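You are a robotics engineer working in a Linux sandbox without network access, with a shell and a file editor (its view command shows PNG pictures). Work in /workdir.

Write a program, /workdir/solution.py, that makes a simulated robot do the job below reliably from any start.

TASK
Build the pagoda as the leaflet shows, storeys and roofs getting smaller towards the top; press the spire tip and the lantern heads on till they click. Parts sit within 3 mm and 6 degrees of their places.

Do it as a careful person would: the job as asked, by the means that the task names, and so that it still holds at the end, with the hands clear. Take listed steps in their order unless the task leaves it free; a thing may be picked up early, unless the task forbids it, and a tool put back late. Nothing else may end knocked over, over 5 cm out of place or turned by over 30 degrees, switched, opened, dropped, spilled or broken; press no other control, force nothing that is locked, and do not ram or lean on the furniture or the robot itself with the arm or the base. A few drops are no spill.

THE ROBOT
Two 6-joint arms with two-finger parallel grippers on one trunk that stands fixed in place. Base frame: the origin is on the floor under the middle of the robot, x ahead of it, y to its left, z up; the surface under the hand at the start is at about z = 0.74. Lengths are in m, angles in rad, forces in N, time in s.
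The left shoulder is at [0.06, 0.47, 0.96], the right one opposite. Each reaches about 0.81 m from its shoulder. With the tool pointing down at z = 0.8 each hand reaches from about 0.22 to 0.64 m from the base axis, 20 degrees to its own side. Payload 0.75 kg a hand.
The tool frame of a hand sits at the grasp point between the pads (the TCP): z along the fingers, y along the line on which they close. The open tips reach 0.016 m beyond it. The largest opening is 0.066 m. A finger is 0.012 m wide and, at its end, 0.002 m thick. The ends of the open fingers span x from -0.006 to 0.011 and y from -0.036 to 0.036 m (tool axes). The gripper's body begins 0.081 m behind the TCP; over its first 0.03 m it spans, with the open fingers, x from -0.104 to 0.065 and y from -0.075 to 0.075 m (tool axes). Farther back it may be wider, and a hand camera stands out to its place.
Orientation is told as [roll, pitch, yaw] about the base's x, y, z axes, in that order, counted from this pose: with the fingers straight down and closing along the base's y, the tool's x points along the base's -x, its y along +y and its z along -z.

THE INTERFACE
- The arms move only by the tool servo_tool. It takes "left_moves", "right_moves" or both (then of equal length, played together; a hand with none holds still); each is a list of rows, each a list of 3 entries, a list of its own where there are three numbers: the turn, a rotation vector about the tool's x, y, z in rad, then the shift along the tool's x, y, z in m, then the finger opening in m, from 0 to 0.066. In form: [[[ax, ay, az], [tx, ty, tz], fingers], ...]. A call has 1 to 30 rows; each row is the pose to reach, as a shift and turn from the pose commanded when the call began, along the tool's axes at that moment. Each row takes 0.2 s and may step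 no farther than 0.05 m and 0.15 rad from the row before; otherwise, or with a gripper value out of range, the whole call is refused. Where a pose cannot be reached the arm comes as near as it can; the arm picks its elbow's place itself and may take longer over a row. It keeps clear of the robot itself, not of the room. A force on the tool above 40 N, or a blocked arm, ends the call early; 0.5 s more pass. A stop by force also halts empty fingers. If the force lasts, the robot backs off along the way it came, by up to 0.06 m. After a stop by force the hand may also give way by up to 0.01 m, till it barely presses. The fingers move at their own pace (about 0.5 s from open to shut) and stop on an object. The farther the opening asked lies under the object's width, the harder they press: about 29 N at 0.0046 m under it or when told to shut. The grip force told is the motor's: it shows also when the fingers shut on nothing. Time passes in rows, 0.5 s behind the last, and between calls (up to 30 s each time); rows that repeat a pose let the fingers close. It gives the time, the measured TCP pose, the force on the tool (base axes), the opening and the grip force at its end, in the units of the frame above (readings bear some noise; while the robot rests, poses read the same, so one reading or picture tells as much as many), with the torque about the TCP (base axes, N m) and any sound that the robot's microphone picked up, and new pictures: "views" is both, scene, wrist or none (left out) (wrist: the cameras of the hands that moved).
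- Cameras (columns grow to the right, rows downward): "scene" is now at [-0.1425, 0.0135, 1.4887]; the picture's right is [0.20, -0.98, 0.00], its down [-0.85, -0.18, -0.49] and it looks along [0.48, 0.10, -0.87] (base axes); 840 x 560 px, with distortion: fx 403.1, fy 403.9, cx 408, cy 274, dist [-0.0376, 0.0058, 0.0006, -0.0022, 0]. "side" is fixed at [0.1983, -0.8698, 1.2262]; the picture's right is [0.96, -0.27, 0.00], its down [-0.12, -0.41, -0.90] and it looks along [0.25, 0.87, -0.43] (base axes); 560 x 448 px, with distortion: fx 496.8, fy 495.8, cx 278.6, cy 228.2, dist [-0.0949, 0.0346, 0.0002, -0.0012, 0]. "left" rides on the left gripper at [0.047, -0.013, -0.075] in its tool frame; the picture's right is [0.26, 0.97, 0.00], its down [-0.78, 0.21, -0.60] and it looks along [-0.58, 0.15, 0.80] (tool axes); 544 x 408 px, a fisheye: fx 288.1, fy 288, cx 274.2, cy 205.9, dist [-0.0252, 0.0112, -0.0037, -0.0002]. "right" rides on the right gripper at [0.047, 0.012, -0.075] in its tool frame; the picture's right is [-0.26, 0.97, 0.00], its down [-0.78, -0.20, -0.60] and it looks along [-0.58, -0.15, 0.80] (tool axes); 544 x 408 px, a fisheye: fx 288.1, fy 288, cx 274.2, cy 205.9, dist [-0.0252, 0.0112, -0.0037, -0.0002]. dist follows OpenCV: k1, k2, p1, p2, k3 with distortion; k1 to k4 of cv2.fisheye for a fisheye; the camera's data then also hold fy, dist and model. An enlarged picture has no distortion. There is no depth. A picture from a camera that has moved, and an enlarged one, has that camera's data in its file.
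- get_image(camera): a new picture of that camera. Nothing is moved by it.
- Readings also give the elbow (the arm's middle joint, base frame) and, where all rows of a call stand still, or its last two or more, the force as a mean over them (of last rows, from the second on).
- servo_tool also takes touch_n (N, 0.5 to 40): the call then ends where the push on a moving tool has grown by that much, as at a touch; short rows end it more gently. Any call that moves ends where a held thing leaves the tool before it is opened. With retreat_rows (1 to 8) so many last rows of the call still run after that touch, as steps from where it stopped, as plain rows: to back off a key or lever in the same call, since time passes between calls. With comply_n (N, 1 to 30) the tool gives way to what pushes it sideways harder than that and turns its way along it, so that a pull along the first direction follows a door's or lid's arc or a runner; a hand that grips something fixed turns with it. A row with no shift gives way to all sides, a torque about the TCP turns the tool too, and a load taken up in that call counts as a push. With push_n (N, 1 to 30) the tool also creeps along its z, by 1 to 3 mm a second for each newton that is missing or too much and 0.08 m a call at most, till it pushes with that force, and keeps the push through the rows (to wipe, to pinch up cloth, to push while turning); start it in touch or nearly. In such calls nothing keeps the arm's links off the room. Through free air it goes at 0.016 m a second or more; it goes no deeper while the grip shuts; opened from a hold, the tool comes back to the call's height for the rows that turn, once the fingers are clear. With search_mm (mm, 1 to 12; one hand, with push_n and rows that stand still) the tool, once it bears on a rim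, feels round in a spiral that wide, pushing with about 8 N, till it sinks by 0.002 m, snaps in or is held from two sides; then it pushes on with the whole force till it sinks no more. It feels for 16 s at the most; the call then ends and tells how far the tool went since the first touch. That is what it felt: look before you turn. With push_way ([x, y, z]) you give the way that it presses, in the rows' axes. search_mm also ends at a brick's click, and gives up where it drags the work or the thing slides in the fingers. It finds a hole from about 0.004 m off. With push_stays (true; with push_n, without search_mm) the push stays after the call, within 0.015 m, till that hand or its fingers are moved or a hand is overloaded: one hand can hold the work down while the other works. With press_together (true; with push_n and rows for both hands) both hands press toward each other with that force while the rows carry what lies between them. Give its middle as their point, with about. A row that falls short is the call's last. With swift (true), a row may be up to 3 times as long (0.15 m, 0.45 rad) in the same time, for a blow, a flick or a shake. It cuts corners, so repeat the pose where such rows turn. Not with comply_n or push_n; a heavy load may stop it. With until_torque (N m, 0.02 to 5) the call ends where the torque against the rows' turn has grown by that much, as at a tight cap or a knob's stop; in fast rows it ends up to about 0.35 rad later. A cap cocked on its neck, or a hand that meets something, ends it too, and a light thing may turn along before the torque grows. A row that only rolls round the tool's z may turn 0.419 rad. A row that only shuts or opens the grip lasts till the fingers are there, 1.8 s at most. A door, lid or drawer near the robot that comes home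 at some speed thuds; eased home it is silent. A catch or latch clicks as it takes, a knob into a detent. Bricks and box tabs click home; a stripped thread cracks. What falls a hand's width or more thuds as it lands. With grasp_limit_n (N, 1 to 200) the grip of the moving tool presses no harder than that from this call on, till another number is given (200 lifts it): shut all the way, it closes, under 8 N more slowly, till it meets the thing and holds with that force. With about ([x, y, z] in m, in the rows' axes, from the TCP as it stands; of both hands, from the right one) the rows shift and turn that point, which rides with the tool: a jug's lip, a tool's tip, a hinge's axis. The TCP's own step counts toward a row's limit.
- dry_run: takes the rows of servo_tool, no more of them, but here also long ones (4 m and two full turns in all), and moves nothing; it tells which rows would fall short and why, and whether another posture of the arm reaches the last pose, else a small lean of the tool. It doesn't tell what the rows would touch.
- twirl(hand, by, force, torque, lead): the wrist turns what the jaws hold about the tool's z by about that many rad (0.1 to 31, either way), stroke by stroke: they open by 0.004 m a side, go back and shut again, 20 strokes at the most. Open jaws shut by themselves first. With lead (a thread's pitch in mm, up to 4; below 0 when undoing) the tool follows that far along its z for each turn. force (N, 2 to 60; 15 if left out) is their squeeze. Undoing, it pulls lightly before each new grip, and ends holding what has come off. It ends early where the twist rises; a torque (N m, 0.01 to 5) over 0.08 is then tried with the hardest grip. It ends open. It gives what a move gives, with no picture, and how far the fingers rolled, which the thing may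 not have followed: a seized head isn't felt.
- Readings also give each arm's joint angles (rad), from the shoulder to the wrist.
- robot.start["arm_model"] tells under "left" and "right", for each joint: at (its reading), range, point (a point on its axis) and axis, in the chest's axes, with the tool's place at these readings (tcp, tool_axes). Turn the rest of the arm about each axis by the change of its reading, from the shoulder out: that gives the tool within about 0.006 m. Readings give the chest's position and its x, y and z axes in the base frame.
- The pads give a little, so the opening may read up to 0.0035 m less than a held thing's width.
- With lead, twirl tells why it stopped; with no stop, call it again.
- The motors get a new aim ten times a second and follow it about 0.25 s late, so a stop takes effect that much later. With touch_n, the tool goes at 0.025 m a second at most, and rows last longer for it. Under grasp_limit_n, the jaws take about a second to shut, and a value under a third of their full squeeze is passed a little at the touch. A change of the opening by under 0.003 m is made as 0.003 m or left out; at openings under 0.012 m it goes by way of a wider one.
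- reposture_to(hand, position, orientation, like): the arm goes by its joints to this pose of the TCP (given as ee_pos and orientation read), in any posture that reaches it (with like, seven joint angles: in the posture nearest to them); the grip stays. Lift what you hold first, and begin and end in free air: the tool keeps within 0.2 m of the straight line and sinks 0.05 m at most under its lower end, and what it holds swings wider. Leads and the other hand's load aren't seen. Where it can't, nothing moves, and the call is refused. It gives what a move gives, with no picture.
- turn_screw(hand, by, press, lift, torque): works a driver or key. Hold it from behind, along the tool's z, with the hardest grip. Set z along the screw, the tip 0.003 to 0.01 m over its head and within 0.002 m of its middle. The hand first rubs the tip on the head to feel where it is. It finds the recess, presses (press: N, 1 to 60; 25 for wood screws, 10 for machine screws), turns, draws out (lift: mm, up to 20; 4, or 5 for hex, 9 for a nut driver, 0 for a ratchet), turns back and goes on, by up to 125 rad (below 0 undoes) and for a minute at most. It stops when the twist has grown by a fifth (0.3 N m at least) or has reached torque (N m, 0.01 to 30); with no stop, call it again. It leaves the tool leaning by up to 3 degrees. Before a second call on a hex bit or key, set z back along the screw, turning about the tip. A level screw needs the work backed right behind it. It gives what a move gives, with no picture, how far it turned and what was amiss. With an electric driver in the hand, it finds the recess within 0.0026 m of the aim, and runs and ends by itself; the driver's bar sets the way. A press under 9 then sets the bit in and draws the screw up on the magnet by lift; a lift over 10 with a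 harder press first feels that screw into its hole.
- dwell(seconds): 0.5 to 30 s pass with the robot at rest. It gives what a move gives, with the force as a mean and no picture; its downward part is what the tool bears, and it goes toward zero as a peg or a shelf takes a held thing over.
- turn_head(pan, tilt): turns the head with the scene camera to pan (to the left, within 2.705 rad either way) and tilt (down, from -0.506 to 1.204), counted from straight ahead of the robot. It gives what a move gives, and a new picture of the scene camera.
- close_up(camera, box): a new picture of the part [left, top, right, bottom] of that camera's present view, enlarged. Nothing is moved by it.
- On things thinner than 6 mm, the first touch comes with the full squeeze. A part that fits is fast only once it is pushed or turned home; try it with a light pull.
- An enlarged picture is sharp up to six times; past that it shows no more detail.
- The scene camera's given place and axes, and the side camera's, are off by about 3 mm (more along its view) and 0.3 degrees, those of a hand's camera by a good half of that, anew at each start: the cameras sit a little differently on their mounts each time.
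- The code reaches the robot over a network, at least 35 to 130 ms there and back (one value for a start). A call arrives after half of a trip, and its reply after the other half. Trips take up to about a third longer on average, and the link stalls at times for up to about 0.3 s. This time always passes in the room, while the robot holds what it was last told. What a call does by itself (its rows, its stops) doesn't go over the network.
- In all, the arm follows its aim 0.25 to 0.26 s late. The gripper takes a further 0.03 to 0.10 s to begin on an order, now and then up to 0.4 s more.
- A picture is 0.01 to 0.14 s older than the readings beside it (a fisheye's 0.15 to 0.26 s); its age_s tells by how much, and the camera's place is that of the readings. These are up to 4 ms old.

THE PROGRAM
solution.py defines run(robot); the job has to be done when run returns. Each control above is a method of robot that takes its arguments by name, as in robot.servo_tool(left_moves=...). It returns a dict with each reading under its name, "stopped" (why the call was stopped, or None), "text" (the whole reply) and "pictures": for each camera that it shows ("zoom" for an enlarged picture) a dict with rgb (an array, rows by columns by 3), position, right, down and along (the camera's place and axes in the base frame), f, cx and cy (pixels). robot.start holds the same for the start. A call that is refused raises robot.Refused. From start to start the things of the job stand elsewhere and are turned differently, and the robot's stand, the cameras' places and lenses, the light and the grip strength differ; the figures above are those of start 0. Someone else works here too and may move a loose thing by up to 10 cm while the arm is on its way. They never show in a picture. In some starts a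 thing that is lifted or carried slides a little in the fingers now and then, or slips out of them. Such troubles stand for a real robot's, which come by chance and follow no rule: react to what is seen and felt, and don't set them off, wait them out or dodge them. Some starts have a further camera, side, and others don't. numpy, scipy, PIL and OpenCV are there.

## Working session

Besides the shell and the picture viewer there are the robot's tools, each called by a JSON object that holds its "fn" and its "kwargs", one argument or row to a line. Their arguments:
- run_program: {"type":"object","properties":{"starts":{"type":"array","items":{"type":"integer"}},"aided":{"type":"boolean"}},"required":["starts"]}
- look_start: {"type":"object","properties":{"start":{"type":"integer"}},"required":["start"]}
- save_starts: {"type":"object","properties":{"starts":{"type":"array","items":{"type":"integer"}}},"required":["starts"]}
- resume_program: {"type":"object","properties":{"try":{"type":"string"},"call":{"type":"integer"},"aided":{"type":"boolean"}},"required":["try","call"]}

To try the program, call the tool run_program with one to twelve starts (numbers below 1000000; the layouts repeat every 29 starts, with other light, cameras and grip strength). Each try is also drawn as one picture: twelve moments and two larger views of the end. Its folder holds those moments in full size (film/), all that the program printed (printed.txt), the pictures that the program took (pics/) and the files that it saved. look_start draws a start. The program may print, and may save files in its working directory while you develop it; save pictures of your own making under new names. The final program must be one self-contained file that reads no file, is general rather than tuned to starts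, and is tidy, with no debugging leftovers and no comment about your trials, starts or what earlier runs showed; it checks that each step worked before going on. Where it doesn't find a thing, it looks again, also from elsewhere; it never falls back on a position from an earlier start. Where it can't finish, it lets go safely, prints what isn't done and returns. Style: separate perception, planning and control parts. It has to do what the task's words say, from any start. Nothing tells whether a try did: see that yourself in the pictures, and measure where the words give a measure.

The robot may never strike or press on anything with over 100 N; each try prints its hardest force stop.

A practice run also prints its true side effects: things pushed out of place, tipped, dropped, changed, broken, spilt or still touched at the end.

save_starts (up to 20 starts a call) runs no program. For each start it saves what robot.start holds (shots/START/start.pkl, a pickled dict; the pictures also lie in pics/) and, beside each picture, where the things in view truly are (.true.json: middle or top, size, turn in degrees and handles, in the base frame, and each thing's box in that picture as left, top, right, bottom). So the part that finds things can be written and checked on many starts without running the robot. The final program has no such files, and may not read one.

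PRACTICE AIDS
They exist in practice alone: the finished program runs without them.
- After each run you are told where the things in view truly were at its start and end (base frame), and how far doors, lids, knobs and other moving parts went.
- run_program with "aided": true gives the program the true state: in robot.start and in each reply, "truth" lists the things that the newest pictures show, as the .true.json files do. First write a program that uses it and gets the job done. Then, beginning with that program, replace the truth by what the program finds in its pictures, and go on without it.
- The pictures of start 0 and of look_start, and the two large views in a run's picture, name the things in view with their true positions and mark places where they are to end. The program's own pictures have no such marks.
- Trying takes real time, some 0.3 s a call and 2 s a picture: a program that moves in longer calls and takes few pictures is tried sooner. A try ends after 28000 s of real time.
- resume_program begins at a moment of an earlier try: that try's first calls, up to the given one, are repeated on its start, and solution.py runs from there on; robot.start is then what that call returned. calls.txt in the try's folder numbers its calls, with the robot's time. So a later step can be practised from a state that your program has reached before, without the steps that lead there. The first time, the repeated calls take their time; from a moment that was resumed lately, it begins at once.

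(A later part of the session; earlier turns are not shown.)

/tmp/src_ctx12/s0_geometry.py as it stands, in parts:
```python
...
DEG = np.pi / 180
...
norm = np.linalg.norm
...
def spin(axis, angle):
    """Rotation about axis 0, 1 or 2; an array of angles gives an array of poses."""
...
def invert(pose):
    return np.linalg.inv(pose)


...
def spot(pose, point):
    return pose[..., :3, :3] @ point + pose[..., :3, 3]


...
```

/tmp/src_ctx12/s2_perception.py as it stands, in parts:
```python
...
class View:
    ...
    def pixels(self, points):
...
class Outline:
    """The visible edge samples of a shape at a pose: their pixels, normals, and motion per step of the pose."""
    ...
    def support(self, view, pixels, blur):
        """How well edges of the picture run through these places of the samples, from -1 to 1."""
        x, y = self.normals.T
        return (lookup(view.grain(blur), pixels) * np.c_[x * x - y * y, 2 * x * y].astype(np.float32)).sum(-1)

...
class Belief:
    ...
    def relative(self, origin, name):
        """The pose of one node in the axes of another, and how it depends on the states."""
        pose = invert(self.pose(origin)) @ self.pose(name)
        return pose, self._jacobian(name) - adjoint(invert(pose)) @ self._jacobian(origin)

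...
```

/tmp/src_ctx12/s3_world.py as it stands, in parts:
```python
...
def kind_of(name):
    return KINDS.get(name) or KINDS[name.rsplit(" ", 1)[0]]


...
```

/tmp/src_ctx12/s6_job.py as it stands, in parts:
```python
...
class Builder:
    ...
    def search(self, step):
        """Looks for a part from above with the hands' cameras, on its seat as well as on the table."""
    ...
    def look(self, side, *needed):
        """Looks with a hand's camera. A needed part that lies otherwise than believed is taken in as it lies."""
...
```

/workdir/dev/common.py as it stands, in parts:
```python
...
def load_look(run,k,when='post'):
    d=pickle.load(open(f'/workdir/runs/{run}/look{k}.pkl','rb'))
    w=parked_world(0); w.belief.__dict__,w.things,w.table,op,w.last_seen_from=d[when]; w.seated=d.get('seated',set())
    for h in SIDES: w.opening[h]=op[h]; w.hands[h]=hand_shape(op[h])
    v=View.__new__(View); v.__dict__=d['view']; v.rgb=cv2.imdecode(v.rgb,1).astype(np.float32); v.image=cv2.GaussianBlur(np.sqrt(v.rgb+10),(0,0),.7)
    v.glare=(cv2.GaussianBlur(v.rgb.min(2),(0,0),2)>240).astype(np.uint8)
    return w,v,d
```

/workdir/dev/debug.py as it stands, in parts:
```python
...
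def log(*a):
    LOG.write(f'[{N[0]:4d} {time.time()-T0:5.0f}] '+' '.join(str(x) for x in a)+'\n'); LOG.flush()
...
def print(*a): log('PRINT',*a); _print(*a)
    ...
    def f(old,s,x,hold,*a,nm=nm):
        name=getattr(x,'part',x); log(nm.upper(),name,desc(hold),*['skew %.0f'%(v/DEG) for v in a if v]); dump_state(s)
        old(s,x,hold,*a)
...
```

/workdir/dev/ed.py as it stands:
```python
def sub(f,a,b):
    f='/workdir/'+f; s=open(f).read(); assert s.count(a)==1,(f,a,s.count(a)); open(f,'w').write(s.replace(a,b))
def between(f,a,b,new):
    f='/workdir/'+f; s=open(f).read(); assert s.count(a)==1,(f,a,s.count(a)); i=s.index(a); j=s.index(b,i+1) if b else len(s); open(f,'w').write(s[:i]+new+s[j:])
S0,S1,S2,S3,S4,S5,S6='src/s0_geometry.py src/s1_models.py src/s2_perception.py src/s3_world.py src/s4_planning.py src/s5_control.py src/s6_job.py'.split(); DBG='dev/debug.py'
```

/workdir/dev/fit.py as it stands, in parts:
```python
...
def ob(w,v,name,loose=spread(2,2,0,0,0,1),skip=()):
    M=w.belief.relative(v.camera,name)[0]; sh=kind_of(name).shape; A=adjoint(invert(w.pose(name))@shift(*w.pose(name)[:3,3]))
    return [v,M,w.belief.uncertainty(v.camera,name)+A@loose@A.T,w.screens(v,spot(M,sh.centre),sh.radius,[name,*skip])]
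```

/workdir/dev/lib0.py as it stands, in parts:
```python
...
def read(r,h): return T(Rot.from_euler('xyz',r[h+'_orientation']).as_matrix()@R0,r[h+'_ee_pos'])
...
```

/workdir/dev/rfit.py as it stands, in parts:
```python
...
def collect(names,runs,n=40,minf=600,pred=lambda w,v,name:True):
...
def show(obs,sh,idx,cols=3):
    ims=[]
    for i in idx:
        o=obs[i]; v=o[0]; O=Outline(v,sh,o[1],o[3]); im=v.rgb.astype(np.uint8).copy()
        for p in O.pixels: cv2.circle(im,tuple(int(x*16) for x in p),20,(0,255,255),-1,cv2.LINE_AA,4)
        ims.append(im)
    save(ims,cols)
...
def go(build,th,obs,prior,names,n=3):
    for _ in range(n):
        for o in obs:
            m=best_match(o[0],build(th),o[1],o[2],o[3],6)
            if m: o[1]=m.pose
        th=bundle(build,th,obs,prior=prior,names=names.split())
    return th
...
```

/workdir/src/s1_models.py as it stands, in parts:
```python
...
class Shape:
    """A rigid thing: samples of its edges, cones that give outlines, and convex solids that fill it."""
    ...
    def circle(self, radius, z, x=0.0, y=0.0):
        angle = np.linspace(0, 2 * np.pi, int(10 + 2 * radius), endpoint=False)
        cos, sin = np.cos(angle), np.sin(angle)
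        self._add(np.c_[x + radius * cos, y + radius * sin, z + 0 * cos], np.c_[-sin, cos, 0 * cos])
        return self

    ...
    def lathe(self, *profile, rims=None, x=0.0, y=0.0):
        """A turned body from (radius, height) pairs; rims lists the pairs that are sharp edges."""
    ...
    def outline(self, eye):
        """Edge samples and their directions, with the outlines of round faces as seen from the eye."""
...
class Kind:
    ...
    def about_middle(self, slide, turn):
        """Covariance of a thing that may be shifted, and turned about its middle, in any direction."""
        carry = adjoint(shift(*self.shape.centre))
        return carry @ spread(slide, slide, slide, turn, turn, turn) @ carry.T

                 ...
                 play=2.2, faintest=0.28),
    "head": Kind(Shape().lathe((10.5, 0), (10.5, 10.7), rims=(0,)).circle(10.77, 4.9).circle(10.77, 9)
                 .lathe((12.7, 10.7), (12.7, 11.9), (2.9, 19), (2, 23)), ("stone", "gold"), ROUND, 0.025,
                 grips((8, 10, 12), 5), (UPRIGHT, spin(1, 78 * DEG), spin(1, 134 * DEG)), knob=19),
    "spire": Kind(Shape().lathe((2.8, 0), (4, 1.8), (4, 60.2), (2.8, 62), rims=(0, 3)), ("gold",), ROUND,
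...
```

View /workdir/pics/x.png

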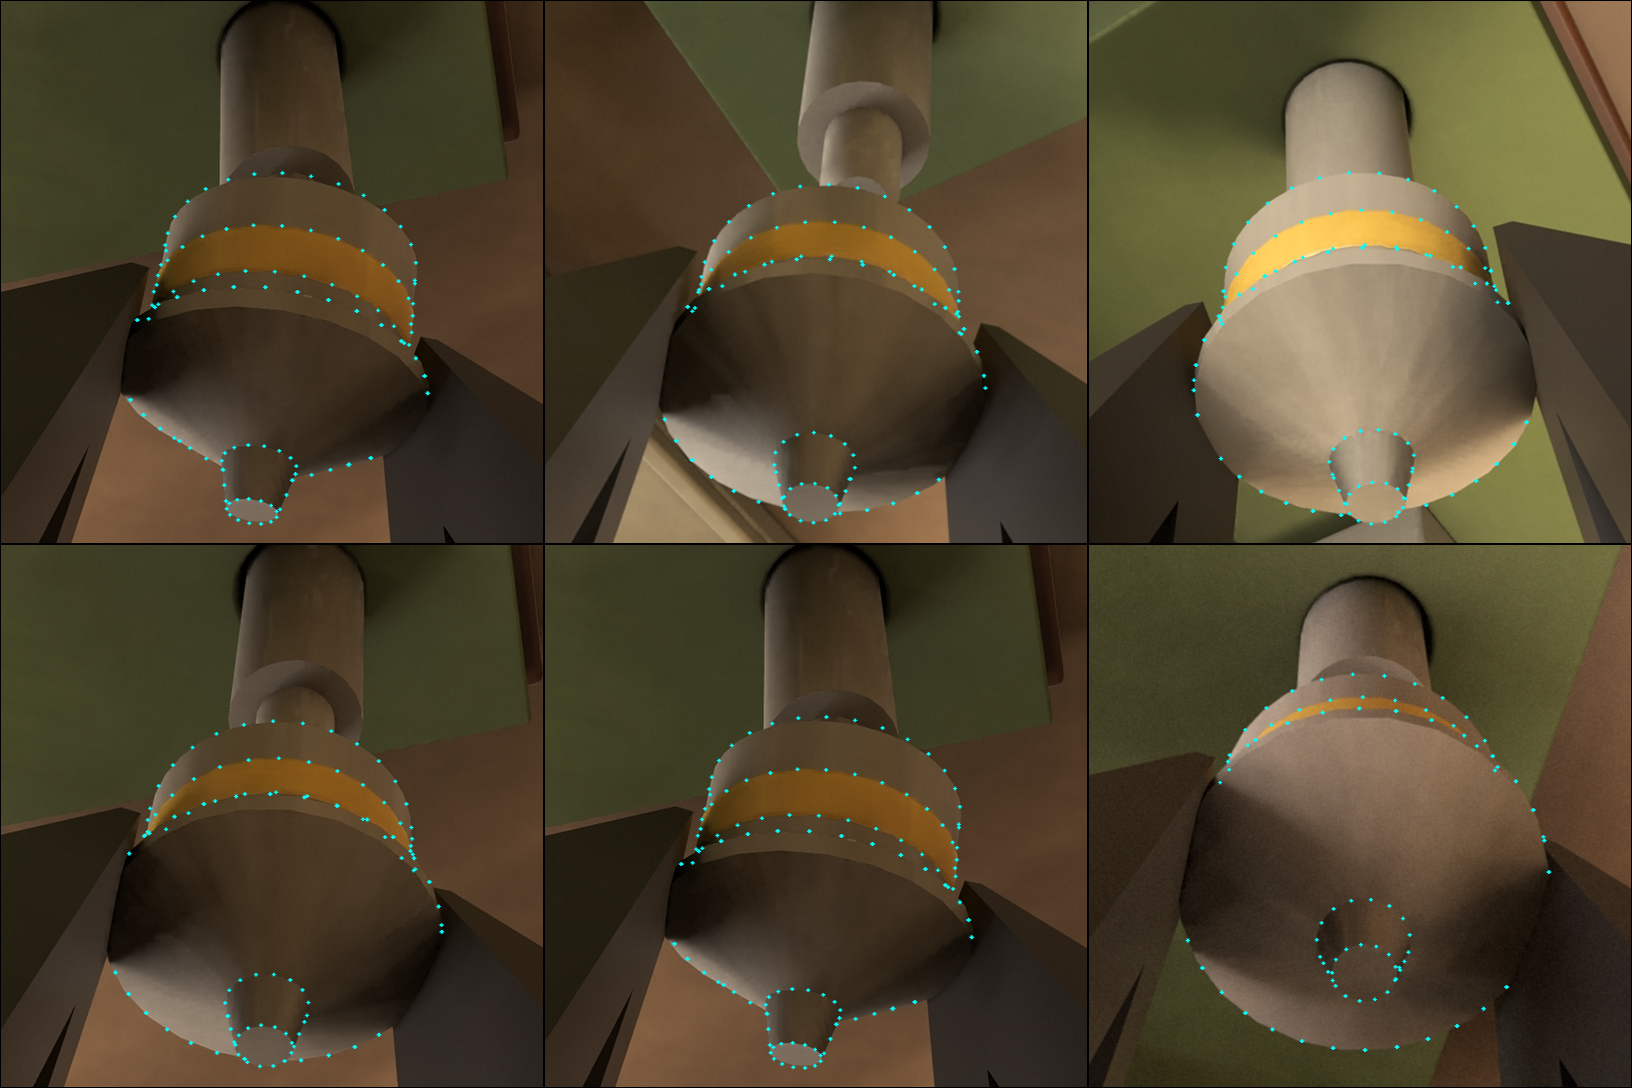

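```bash
cd /workdir/dev; cat > rfit3.py <<'EOF'
from rfit import *
tags=sorted(set(pickle.load(open('headtags.pkl','rb'))[0]))
def load(tags):
    obs=[]
    for run,k,name in tags:
        w,v,d=load_look(run,k); o=ob(w,v,name); K=kind_of(name); ray=np.r_[spot(o[1],K.shape.centre)@o[1][:3,:3]*.03,0,0,0]
        o[2]=K.about_middle(1,4)+np.outer(ray,ray); obs.append(o)
    return obs
def build(t): return Shape().lathe((t[0],0),(t[0],t[1]),rims=(0,)).circle(t[2],t[3]).circle(t[2],t[4]).lathe((t[11],t[1]),(t[5],t[6]),(t[7],t[8]),(t[9],t[10]))
for init in ([10.5,12,10.64,5.3,9.6,12.3,14,2.9,20,1.92,24,12.3],[10.5,11,10.64,5,9,12,13,2.9,19,1.92,23,12]):
    obs=load(tags)
    th=go(build,init,obs,[.01,.3,.1,.3,.3,.3,.3,.3,.3,.3,.3,.3],'r h rb z0 z1 rbrim zb rk zk rt zt rlow',4)
sup=[Outline(o[0],build(th),o[1],o[3]) for o in obs]; sup=[round(float(O.support(o[0],O.pixels[None],1).mean()),2) for O,o in zip(sup,obs)]
print(sorted(sup))
el=[np.degrees(np.arcsin(invert(o[1])[2,3]/norm(o[1][:3,3]))) for o in obs]; print(np.sort(el).round())
idx=list(np.argsort(el)[:4])+list(np.argsort(sup)[:2]); print([tags[i] for i in idx]); show(obs,build(th),idx)
EOF
python rfit3.py
```

```text
support 0.772 r=10.51±0.01 h=11.54±0.05 rb=10.61±0.02 z0=4.73±0.05 z1=8.74±0.05 rbrim=12.46±0.02 zb=13.09±0.04 rk=3.00±0.01 zk=19.12±0.05 rt=2.01±0.01 zt=23.10±0.05 rlow=12.46±0.02
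support 0.773 r=10.51±0.01 h=11.44±0.05 rb=10.59±0.02 z0=4.64±0.05 z1=8.63±0.05 rbrim=12.45±0.02 zb=13.00±0.04 rk=3.00±0.01 zk=18.99±0.05 rt=2.01±0.01 zt=22.97±0.05 rlow=12.45±0.02
support 0.773 r=10.51±0.01 h=11.42±0.05 rb=10.59±0.02 z0=4.62±0.05 z1=8.62±0.05 rbrim=12.45±0.02 zb=12.98±0.04 rk=3.00±0.01 zk=18.98±0.05 rt=2.01±0.01 zt=22.96±0.05 rlow=12.45±0.02
support 0.772 r=10.51±0.01 h=11.42±0.05 rb=10.59±0.02 z0=4.62±0.05 z1=8.61±0.05 rbrim=12.45±0.02 zb=12.98±0.04 rk=3.00±0.01 zk=18.98±0.05 rt=2.01±0.01 zt=22.95±0.05 rlow=12.44±0.02
support 0.773 r=10.49±0.01 h=11.40±0.05 rb=10.58±0.02 z0=4.62±0.05 z1=8.61±0.05 rbrim=12.41±0.02 zb=12.94±0.04 rk=2.99±0.01 zk=18.93±0.05 rt=2.01±0.01 zt=22.91±0.05 rlow=12.42±0.02
support 0.772 r=10.49±0.01 h=11.41±0.05 rb=10.57±0.02 z0=4.61±0.05 z1=8.60±0.05 rbrim=12.43±0.02 zb=12.96±0.04 rk=2.99±0.01 zk=18.94±0.05 rt=2.01±0.01 zt=22.92±0.05 rlow=12.43±0.02
support 0.772 r=10.49±0.01 h=11.41±0.05 rb=10.57±0.02 z0=4.61±0.05 z1=8.60±0.05 rbrim=12.43±0.02 zb=12.96±0.04 rk=2.99±0.01 zk=18.94±0.05 rt=2.01±0.01 zt=22.92±0.05 rlow=12.43±0.02
support 0.772 r=10.49±0.01 h=11.41±0.05 rb=10.57±0.02 z0=4.61±0.05 z1=8.60±0.05 rbrim=12.43±0.02 zb=12.96±0.04 rk=2.99±0.01 zk=18.94±0.05 rt=2.01±0.01 zt=22.92±0.05 rlow=12.43±0.02
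[0.65, 0.67, 0.67, 0.7, 0.71, 0.73, 0.75, 0.75, 0.75, 0.76, 0.76, 0.76, 0.77, 0.77, 0.78, 0.79, 0.79, 0.8, 0.81, 0.81, 0.81, 0.82, 0.82, 0.82, 0.82, 0.83, 0.86, 0.87]
[35. 50. 51. 52. 52. 52. 53. 60. 61. 64. 64. 64. 64. 64. 64. 65. 65. 65. 65. 65. 65. 65. 65. 65. 65. 65. 65. 65.]
[('030_start0', 44, 'head 2'), ('030_start4', 54, 'head 2'), ('031_start4', 31, 'head 1'), ('030_start0', 42, 'head 2'), ('029_start25', 32, 'head 1'), ('030_start4', 37, 'head 1')]
```

View /workdir/pics/x.png

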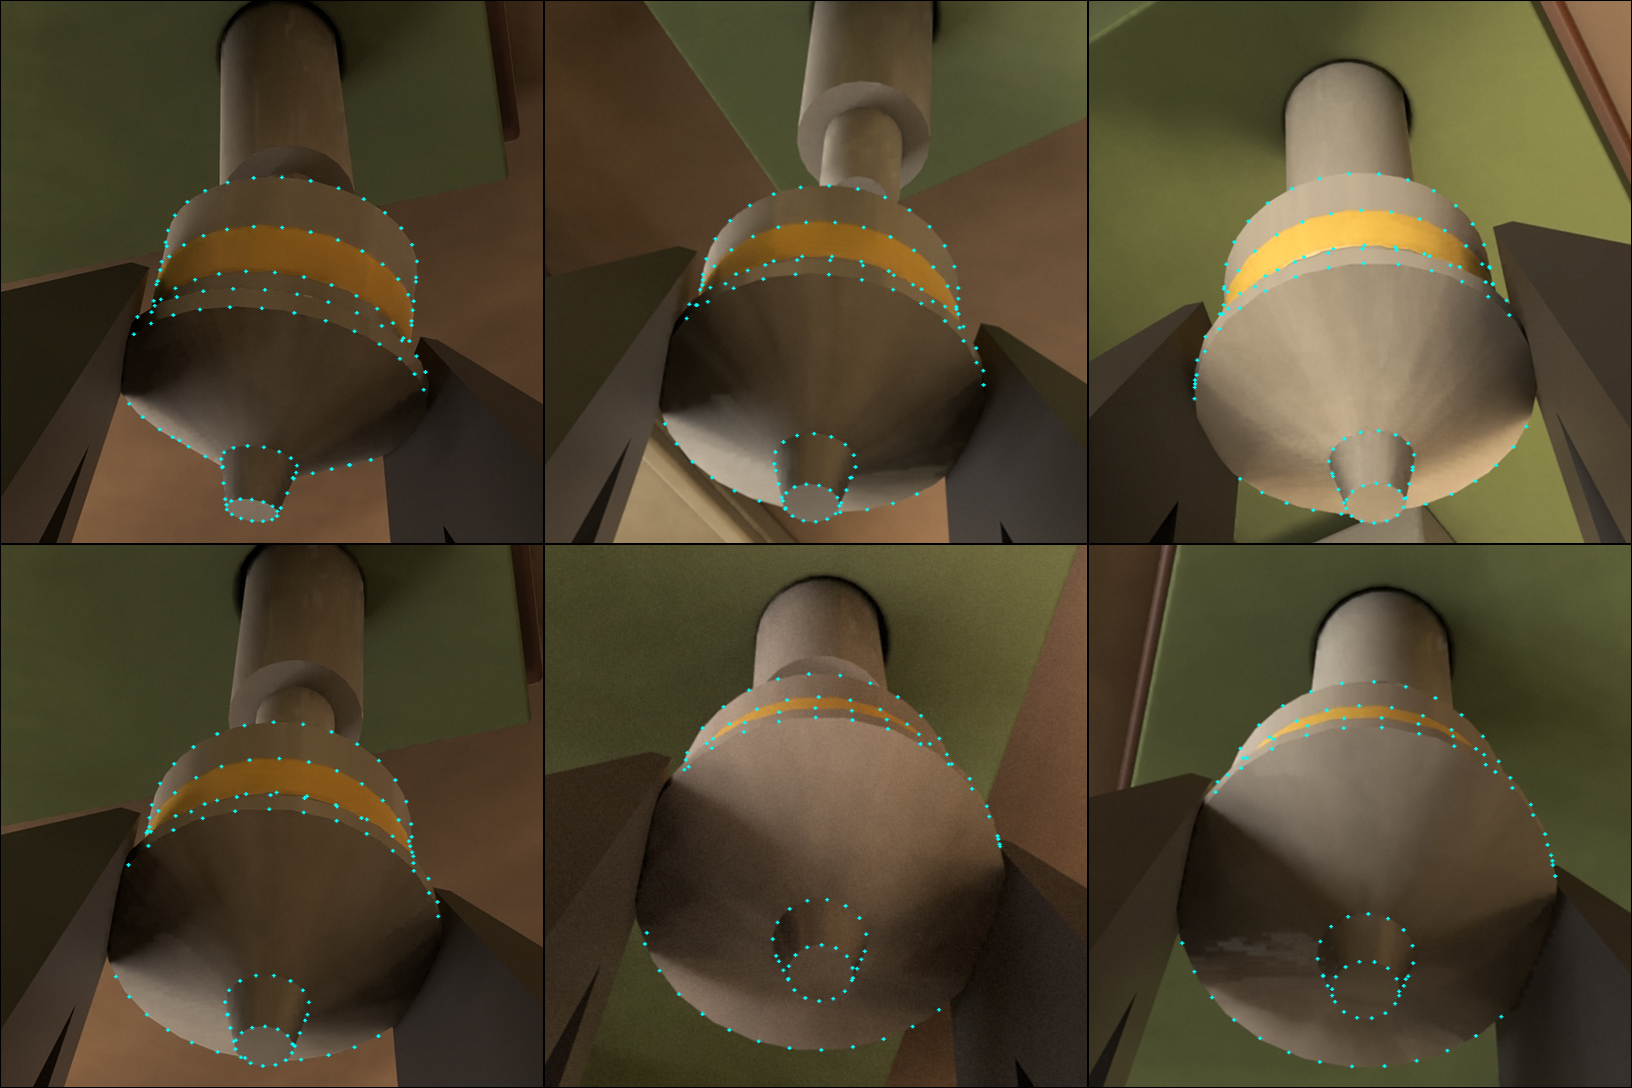

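```bash
cd /workdir; cat > /tmp/e1.py <<'EOF'
exec(open('/workdir/dev/ed.py').read())
sub(S1,'''lathe((10.5, 0), (10.5, 10.7), rims=(0,)).circle(10.77, 4.9).circle(10.77, 9)
                 .lathe((12.7, 10.7), (12.7, 11.9), (2.9, 19), (2, 23))''','''lathe((10.5, 0), (10.5, 11.5), rims=(0,)).circle(10.6, 4.6).circle(10.6, 8.6)
                 .lathe((12.45, 11.45), (12.45, 13), (3, 19), (2, 23))''')
sub(S1,'spin(1, 78 * DEG), spin(1, 134 * DEG)','spin(1, 80 * DEG), spin(1, 136 * DEG)')
EOF
python /tmp/e1.py; cd dev; cat > rfit4.py <<'EOF'
from rfit import *
def pred(w,v,name):
    M=w.belief.relative(v.camera,name)[0]; d=norm(M[:3,3]); return d<.19 and invert(M)[2,3]/d<np.sin(72*DEG) and len(w.outline(v,name))>60
ALL=[os.path.basename(os.path.dirname(p)) for p in glob.glob('/workdir/runs/03*/log.txt')+glob.glob('/workdir/runs/029*/log.txt')]
obs,tags=collect(['post 1','post 2'],ALL,50,pred=pred)
def build(t): return Shape().lathe((t[0],0),(t[0],30)).lathe((t[1],30),(t[1],t[2]),(t[3],t[4]),rims=(0,2))
th=go(build,[6,3.5,37.2,2.5,39],obs,[.01,.3,.5,.3,.5],'r rp zc rt zt',4)
sup=[Outline(o[0],build(th),o[1],o[3]) for o in obs]; sup=[round(float(O.support(o[0],O.pixels[None],1).mean()),2) for O,o in zip(sup,obs)]
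print(sorted(sup))
el=[np.degrees(np.arcsin(invert(o[1])[2,3]/norm(o[1][:3,3]))) for o in obs]; print(np.sort(el).round())
idx=list(np.argsort(el)[:4])+list(np.argsort(sup)[:2]); print([tags[i] for i in idx]); show(obs,build(th),idx)
obs,tags=collect(['spire'],ALL,50,pred=pred)
def build(t): return Shape().lathe((t[1],0),(t[0],t[2]),(t[0],62-t[2]),(t[1],62),rims=(0,3))
th=go(build,[4,2.8,1.8],obs,[.01,.3,.5],'r rt zc',4)
EOF
python rfit4.py
```

```text
support 0.817 r=6.00±0.01 rp=3.52±0.01 zc=37.40±0.05 rt=2.52±0.01 zt=38.96±0.02
support 0.818 r=6.00±0.01 rp=3.52±0.01 zc=37.40±0.05 rt=2.52±0.01 zt=38.96±0.02
support 0.818 r=6.01±0.01 rp=3.52±0.01 zc=37.40±0.05 rt=2.52±0.01 zt=38.97±0.02
support 0.818 r=6.01±0.01 rp=3.52±0.01 zc=37.41±0.05 rt=2.52±0.01 zt=38.97±0.02
[0.74, 0.76, 0.76, 0.76, 0.76, 0.76, 0.77, 0.78, 0.78, 0.8, 0.8, 0.8, 0.81, 0.81, 0.81, 0.82, 0.83, 0.83, 0.84, 0.84, 0.84, 0.85, 0.86, 0.86, 0.87, 0.9, 0.91, 0.93]
[55. 55. 59. 60. 63. 63. 64. 65. 66. 66. 67. 67. 67. 67. 67. 67. 67. 68. 68. 68. 68. 68. 68. 68. 68. 69. 71. 72.]
[('029_start5', 14, 'post 2'), ('030_start11', 18, 'post 1'), ('030_start11', 20, 'post 1'), ('029_start5', 16, 'post 2'), ('029_start25', 18, 'post 2'), ('034_start47', 58, 'post 2')]
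support nan r=4.00±0.01 rt=2.80±0.30 zc=1.80±0.50
support nan r=4.00±0.01 rt=2.80±0.30 zc=1.80±0.50
support nan r=4.00±0.01 rt=2.80±0.30 zc=1.80±0.50
support nan r=4.00±0.01 rt=2.80±0.30 zc=1.80±0.50
numpy/_core/fromnumeric.py:3860: RuntimeWarning: Mean of empty slice.
  return _methods._mean(a, axis=axis, dtype=dtype,
numpy/_core/_methods.py:144: RuntimeWarning: invalid value encountered in scalar divide
  ret = ret.dtype.type(ret / rcount)
```

View /workdir/pics/x.png

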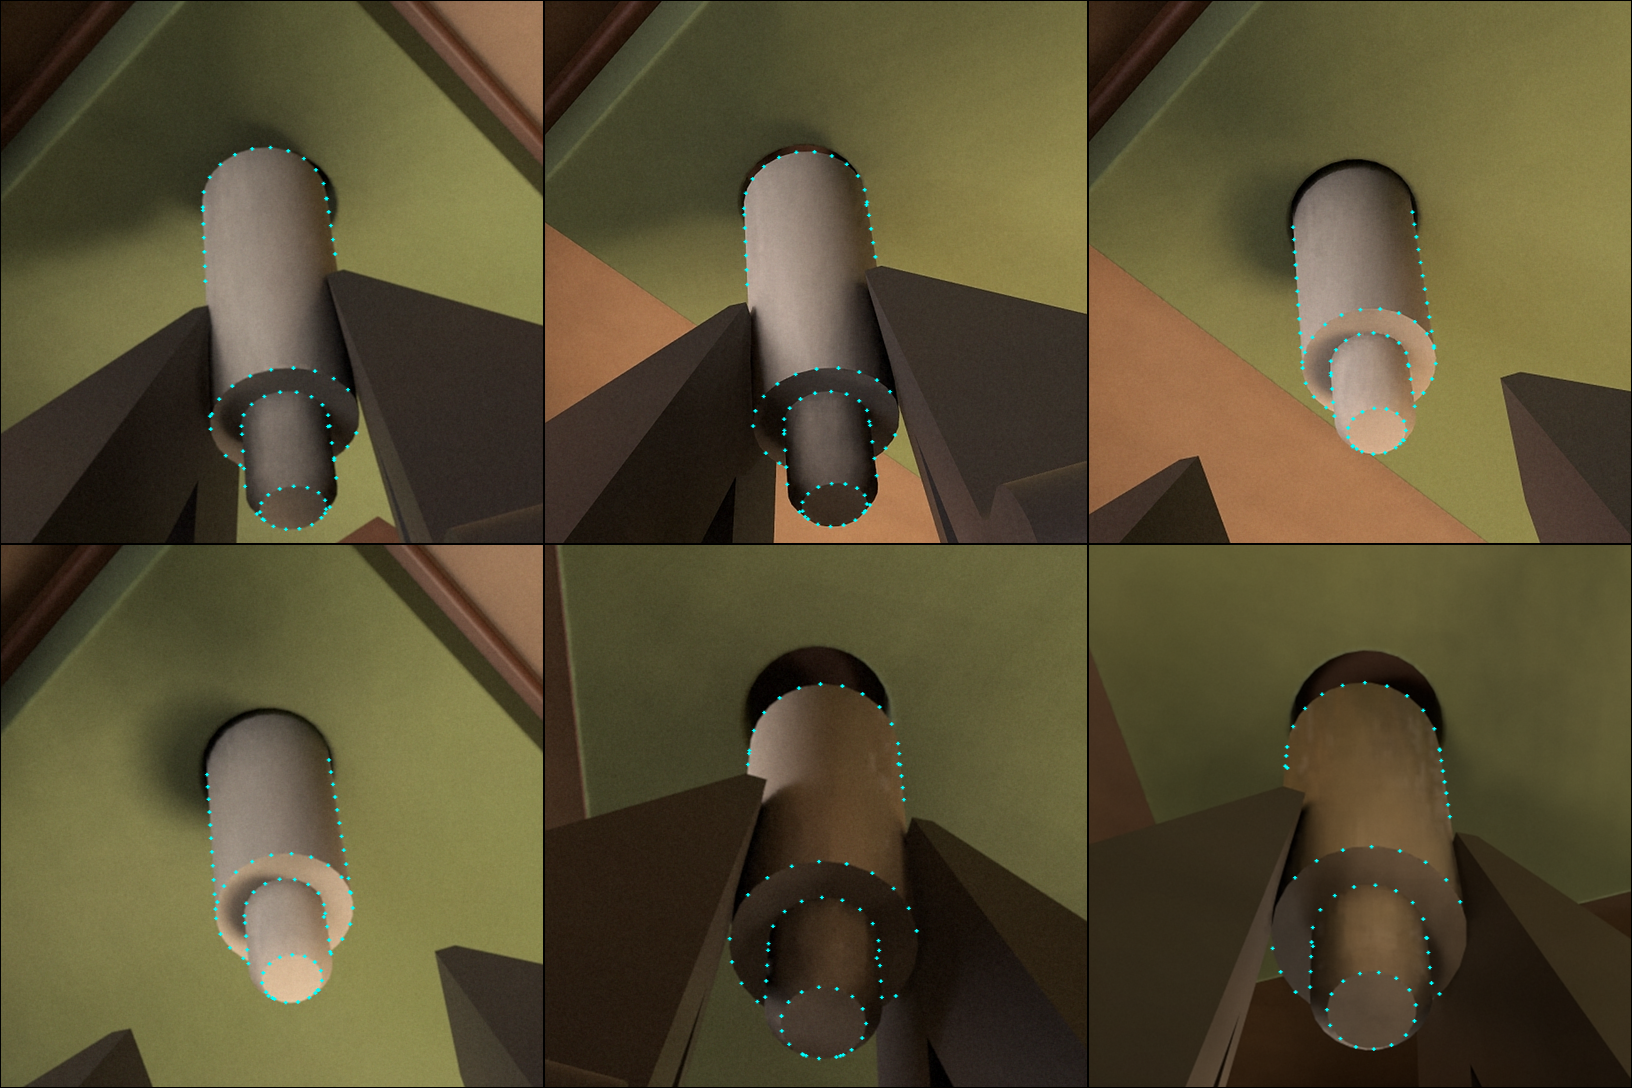

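```bash
cd /workdir/dev; cat > rfit4.py <<'EOF'
import rfit
from rfit import *
def looks(run,name,minf=600):
    out=[]
    for l in open(f'/workdir/runs/{run}/log.txt'):
        m=re.search(r'look(\d+) (left|right) f(\d+) .*?'+name+r' (0\.\d+)/(\d+)/',l)
        if m and int(m[3])>minf and int(m[5])>15: out.append((int(m[1]),float(m[4])))
    return out
rfit.looks=looks
def pred(w,v,name):
    M=w.belief.relative(v.camera,name)[0]; d=norm(M[:3,3]); return invert(M)[2,3]/d<np.sin(75*DEG)
ALL=[os.path.basename(os.path.dirname(p)) for p in glob.glob('/workdir/runs/03*/log.txt')]
obs,tags=collect(['spire'],ALL,50,pred=pred,minf=400)
def build(t): return Shape().lathe((t[1],0),(t[0],t[2]),(t[0],62-t[2]),(t[1],62),rims=(0,3))
th=go(build,[4,2.8,1.8],obs,[.01,.3,.5],'r rt zc',3)
sup=[Outline(o[0],build(th),o[1],o[3]) for o in obs]; sup=[round(float(O.support(o[0],O.pixels[None],1).mean()),2) for O,o in zip(sup,obs)]
print(sorted(sup))
el=[np.degrees(np.arcsin(invert(o[1])[2,3]/norm(o[1][:3,3]))) for o in obs]; print(np.sort(el).round())
idx=list(np.argsort(el)[:3])+list(np.argsort(sup)[:3]); print([tags[i] for i in idx]); show(obs,build(th),idx)
EOF
python rfit4.py; sed -i 's/^th=\[9,9,13.3.*/th=[9,9,13,4,19,1,24]/' tipfit.py; cp ../pics/x.png ../pics/y.png; python tipfit.py
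```

```text
support 0.845 r=4.00±0.01 rt=2.80±0.01 zc=1.92±0.05
support 0.846 r=4.00±0.01 rt=2.80±0.01 zc=1.92±0.05
support 0.847 r=4.00±0.01 rt=2.80±0.01 zc=1.92±0.05
[0.58, 0.63, 0.67, 0.67, 0.68, 0.71, 0.72, 0.72, 0.74, 0.78, 0.79, 0.8, 0.82, 0.82, 0.82, 0.83, 0.84, 0.85, 0.85, 0.85, 0.85, 0.86, 0.86, 0.86, 0.87, 0.87, 0.87, 0.88, 0.88, 0.88, 0.89, 0.9, 0.91, 0.92, 0.92, 0.92, 0.92, 0.92, 0.93, 0.93, 0.93, 0.93, 0.93, 0.94, 0.95, 0.95, 0.95, 0.95, 0.96, 0.98]
[51. 59. 60. 60. 61. 61. 61. 62. 62. 64. 64. 65. 65. 65. 66. 67. 67. 67. 67. 68. 68. 68. 68. 68. 68. 68. 69. 69. 69. 71. 72. 72. 72. 73. 73. 73. 73. 73. 73. 73. 73. 74. 74. 74.
 74. 74. 74. 75. 75. 75.]
[('030_start13', 174, 'spire'), ('031_start1', 159, 'spire'), ('034_start48', 154, 'spire'), ('030_start7', 163, 'spire'), ('034_start46', 141, 'spire'), ('034_start47', 190, 'spire')]
support 0.73 r0=9.08±0.02 r1=9.00±0.01 z1=13.03±0.04 r2=4.01±0.01 z2=19.11±0.05 r3=1.02±0.01 z3=24.19±0.07
support 0.73 r0=9.08±0.02 r1=9.00±0.01 z1=13.03±0.04 r2=4.01±0.01 z2=19.13±0.05 r3=1.02±0.01 z3=24.21±0.07
support 0.728 r0=9.08±0.02 r1=9.00±0.01 z1=13.04±0.04 r2=4.01±0.01 z2=19.13±0.05 r3=1.02±0.01 z3=24.22±0.07
('030_start11', 161) held 0.82 [-5.6 -0.  17.4] [ 58.8   0.1 -31.2] w16.5
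('030_start11', 163)      0.84 [ 0.1 -0.3  8.6] [ 0.9 -0.9 88.7] 
('030_start13', 188) held 0.72 [-2.8  0.  17.7] [ 44.8  -0.5 -45.2] w16.3
('030_start13', 190)      0.79 [-0.2 -1.3 12.6] [-0.8 -2.8 87.1] 
('030_start6', 178) held 0.76 [-5.9  0.1 16. ] [ 61.1  -0.4 -28.9] w16.6
('030_start6', 180)      0.82 [-0.7  0.4 15.3] [ 0.2 -0.1 89.8] 
('030_start6', 190)      0.62 [ 1.9 -1.7 12.2] [-1.3  0.9 88.4] 
('030_start7', 169) held 0.88 [-6.6  0.1 13.5] [ 74.6   0.  -15.4] w16.7
('030_start7', 171)      0.86 [-0.8 -0.3 11.7] [ 0.1 -0.9 89.1] 
('031_start0', 213) held 0.78 [-3.5  0.1 17.4] [ 44.5  -1.  -45.5] w16.7
('031_start0', 215)      0.80 [-0.2 -0.1 14.1] [-2.9  0.3 87.1] 
('031_start1', 175) held 0.82 [-5.8 -0.  16. ] [ 60.9  -0.  -29.1] w16.5
('031_start1', 177)      0.83 [ 0.6 -0.4 15. ] [-2.8 -1.3 86.9] 
('031_start15', 170) held 0.71 [-4.4 -0.  18. ] [ 44.3   1.4 -45.7] w16.6
('031_start3', 189) held 0.84 [-5.2  0.  15.8] [ 59.9   0.2 -30.1] w16.6
('031_start3', 191)      0.87 [-0.5 -0.1 15.8] [ 0.6  0.3 89.3] 
('031_start3', 193)      0.44 [ 9.7  0.7 19.5] [ 2.  -1.6 87.4] 
('031_start3', 195)      0.29 [-0.5  0.9  4. ] [11.1 -2.7 78.5] 
('031_start4', 200) held 0.72 [-3.   0.4 17.9] [ 43.4  -0.8 -46.5] w16.6
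('031_start4', 202)      0.77 [ 0.1 -0.2 15.1] [-1.4  1.3 88.1] 
('031_start4', 204)      0.67 [-1.2 -0.1 14.7] [-1.8  0.5 88.1] 
('031_start4', 206)      0.64 [ 0.1  0.1 11.4] [ 1.2 -2.  87.6] 
('031_start8', 212) held 0.48 [ 4.1  0.1 19.6] [ -1.5   0.5 -88.4] w16.8
('031_start8', 214)      0.63 [ 0.4  0.  10.5] [-0.7  0.2 89.3] 
('032_start4', 2)      0.70 [-2.3 -0.3 16.3] [-0.9  1.7 88.1] 
('032_start4', 4)      0.66 [-3.7 -1.1 12.7] [-0.3  0.5 89.4] 
('033_start4', 2)      0.69 [-2.5 -0.2 14.4] [ 1.6  0.7 88.2] 
('033_start4', 4)      0.64 [-0.  -0.1 11.7] [-0.9  0.7 88.9] 
('034_start46', 158) held 0.70 [-4.2 -0.1 17.9] [ 45.4   1.8 -44.5] w16.8
('034_start46', 160)      0.73 [-0.7  0.1 12.3] [-1.5 -0.7 88.3] 
('034_start47', 214) held 0.83 [-5.8 -0.  17.6] [ 60.3   0.5 -29.7] w16.4
('034_start47', 216)      0.85 [-0.7  0.1 15.8] [ 1.  -1.2 88.4] 
('034_start47', 218)      0.67 [-0.3  0.1 14.6] [-1.4  0.4 88.6] 
('034_start47', 220)      0.73 [ 1.4  0.4 10.7] [-0.3  0.1 89.7] 
('034_start48', 180) held 0.80 [-5.6  0.1 17.1] [ 59.2  -0.3 -30.8] w16.6
('034_start48', 182) held 0.81 [-5.6  0.1 17.1] [ 59.2  -0.3 -30.8] w16.6
```

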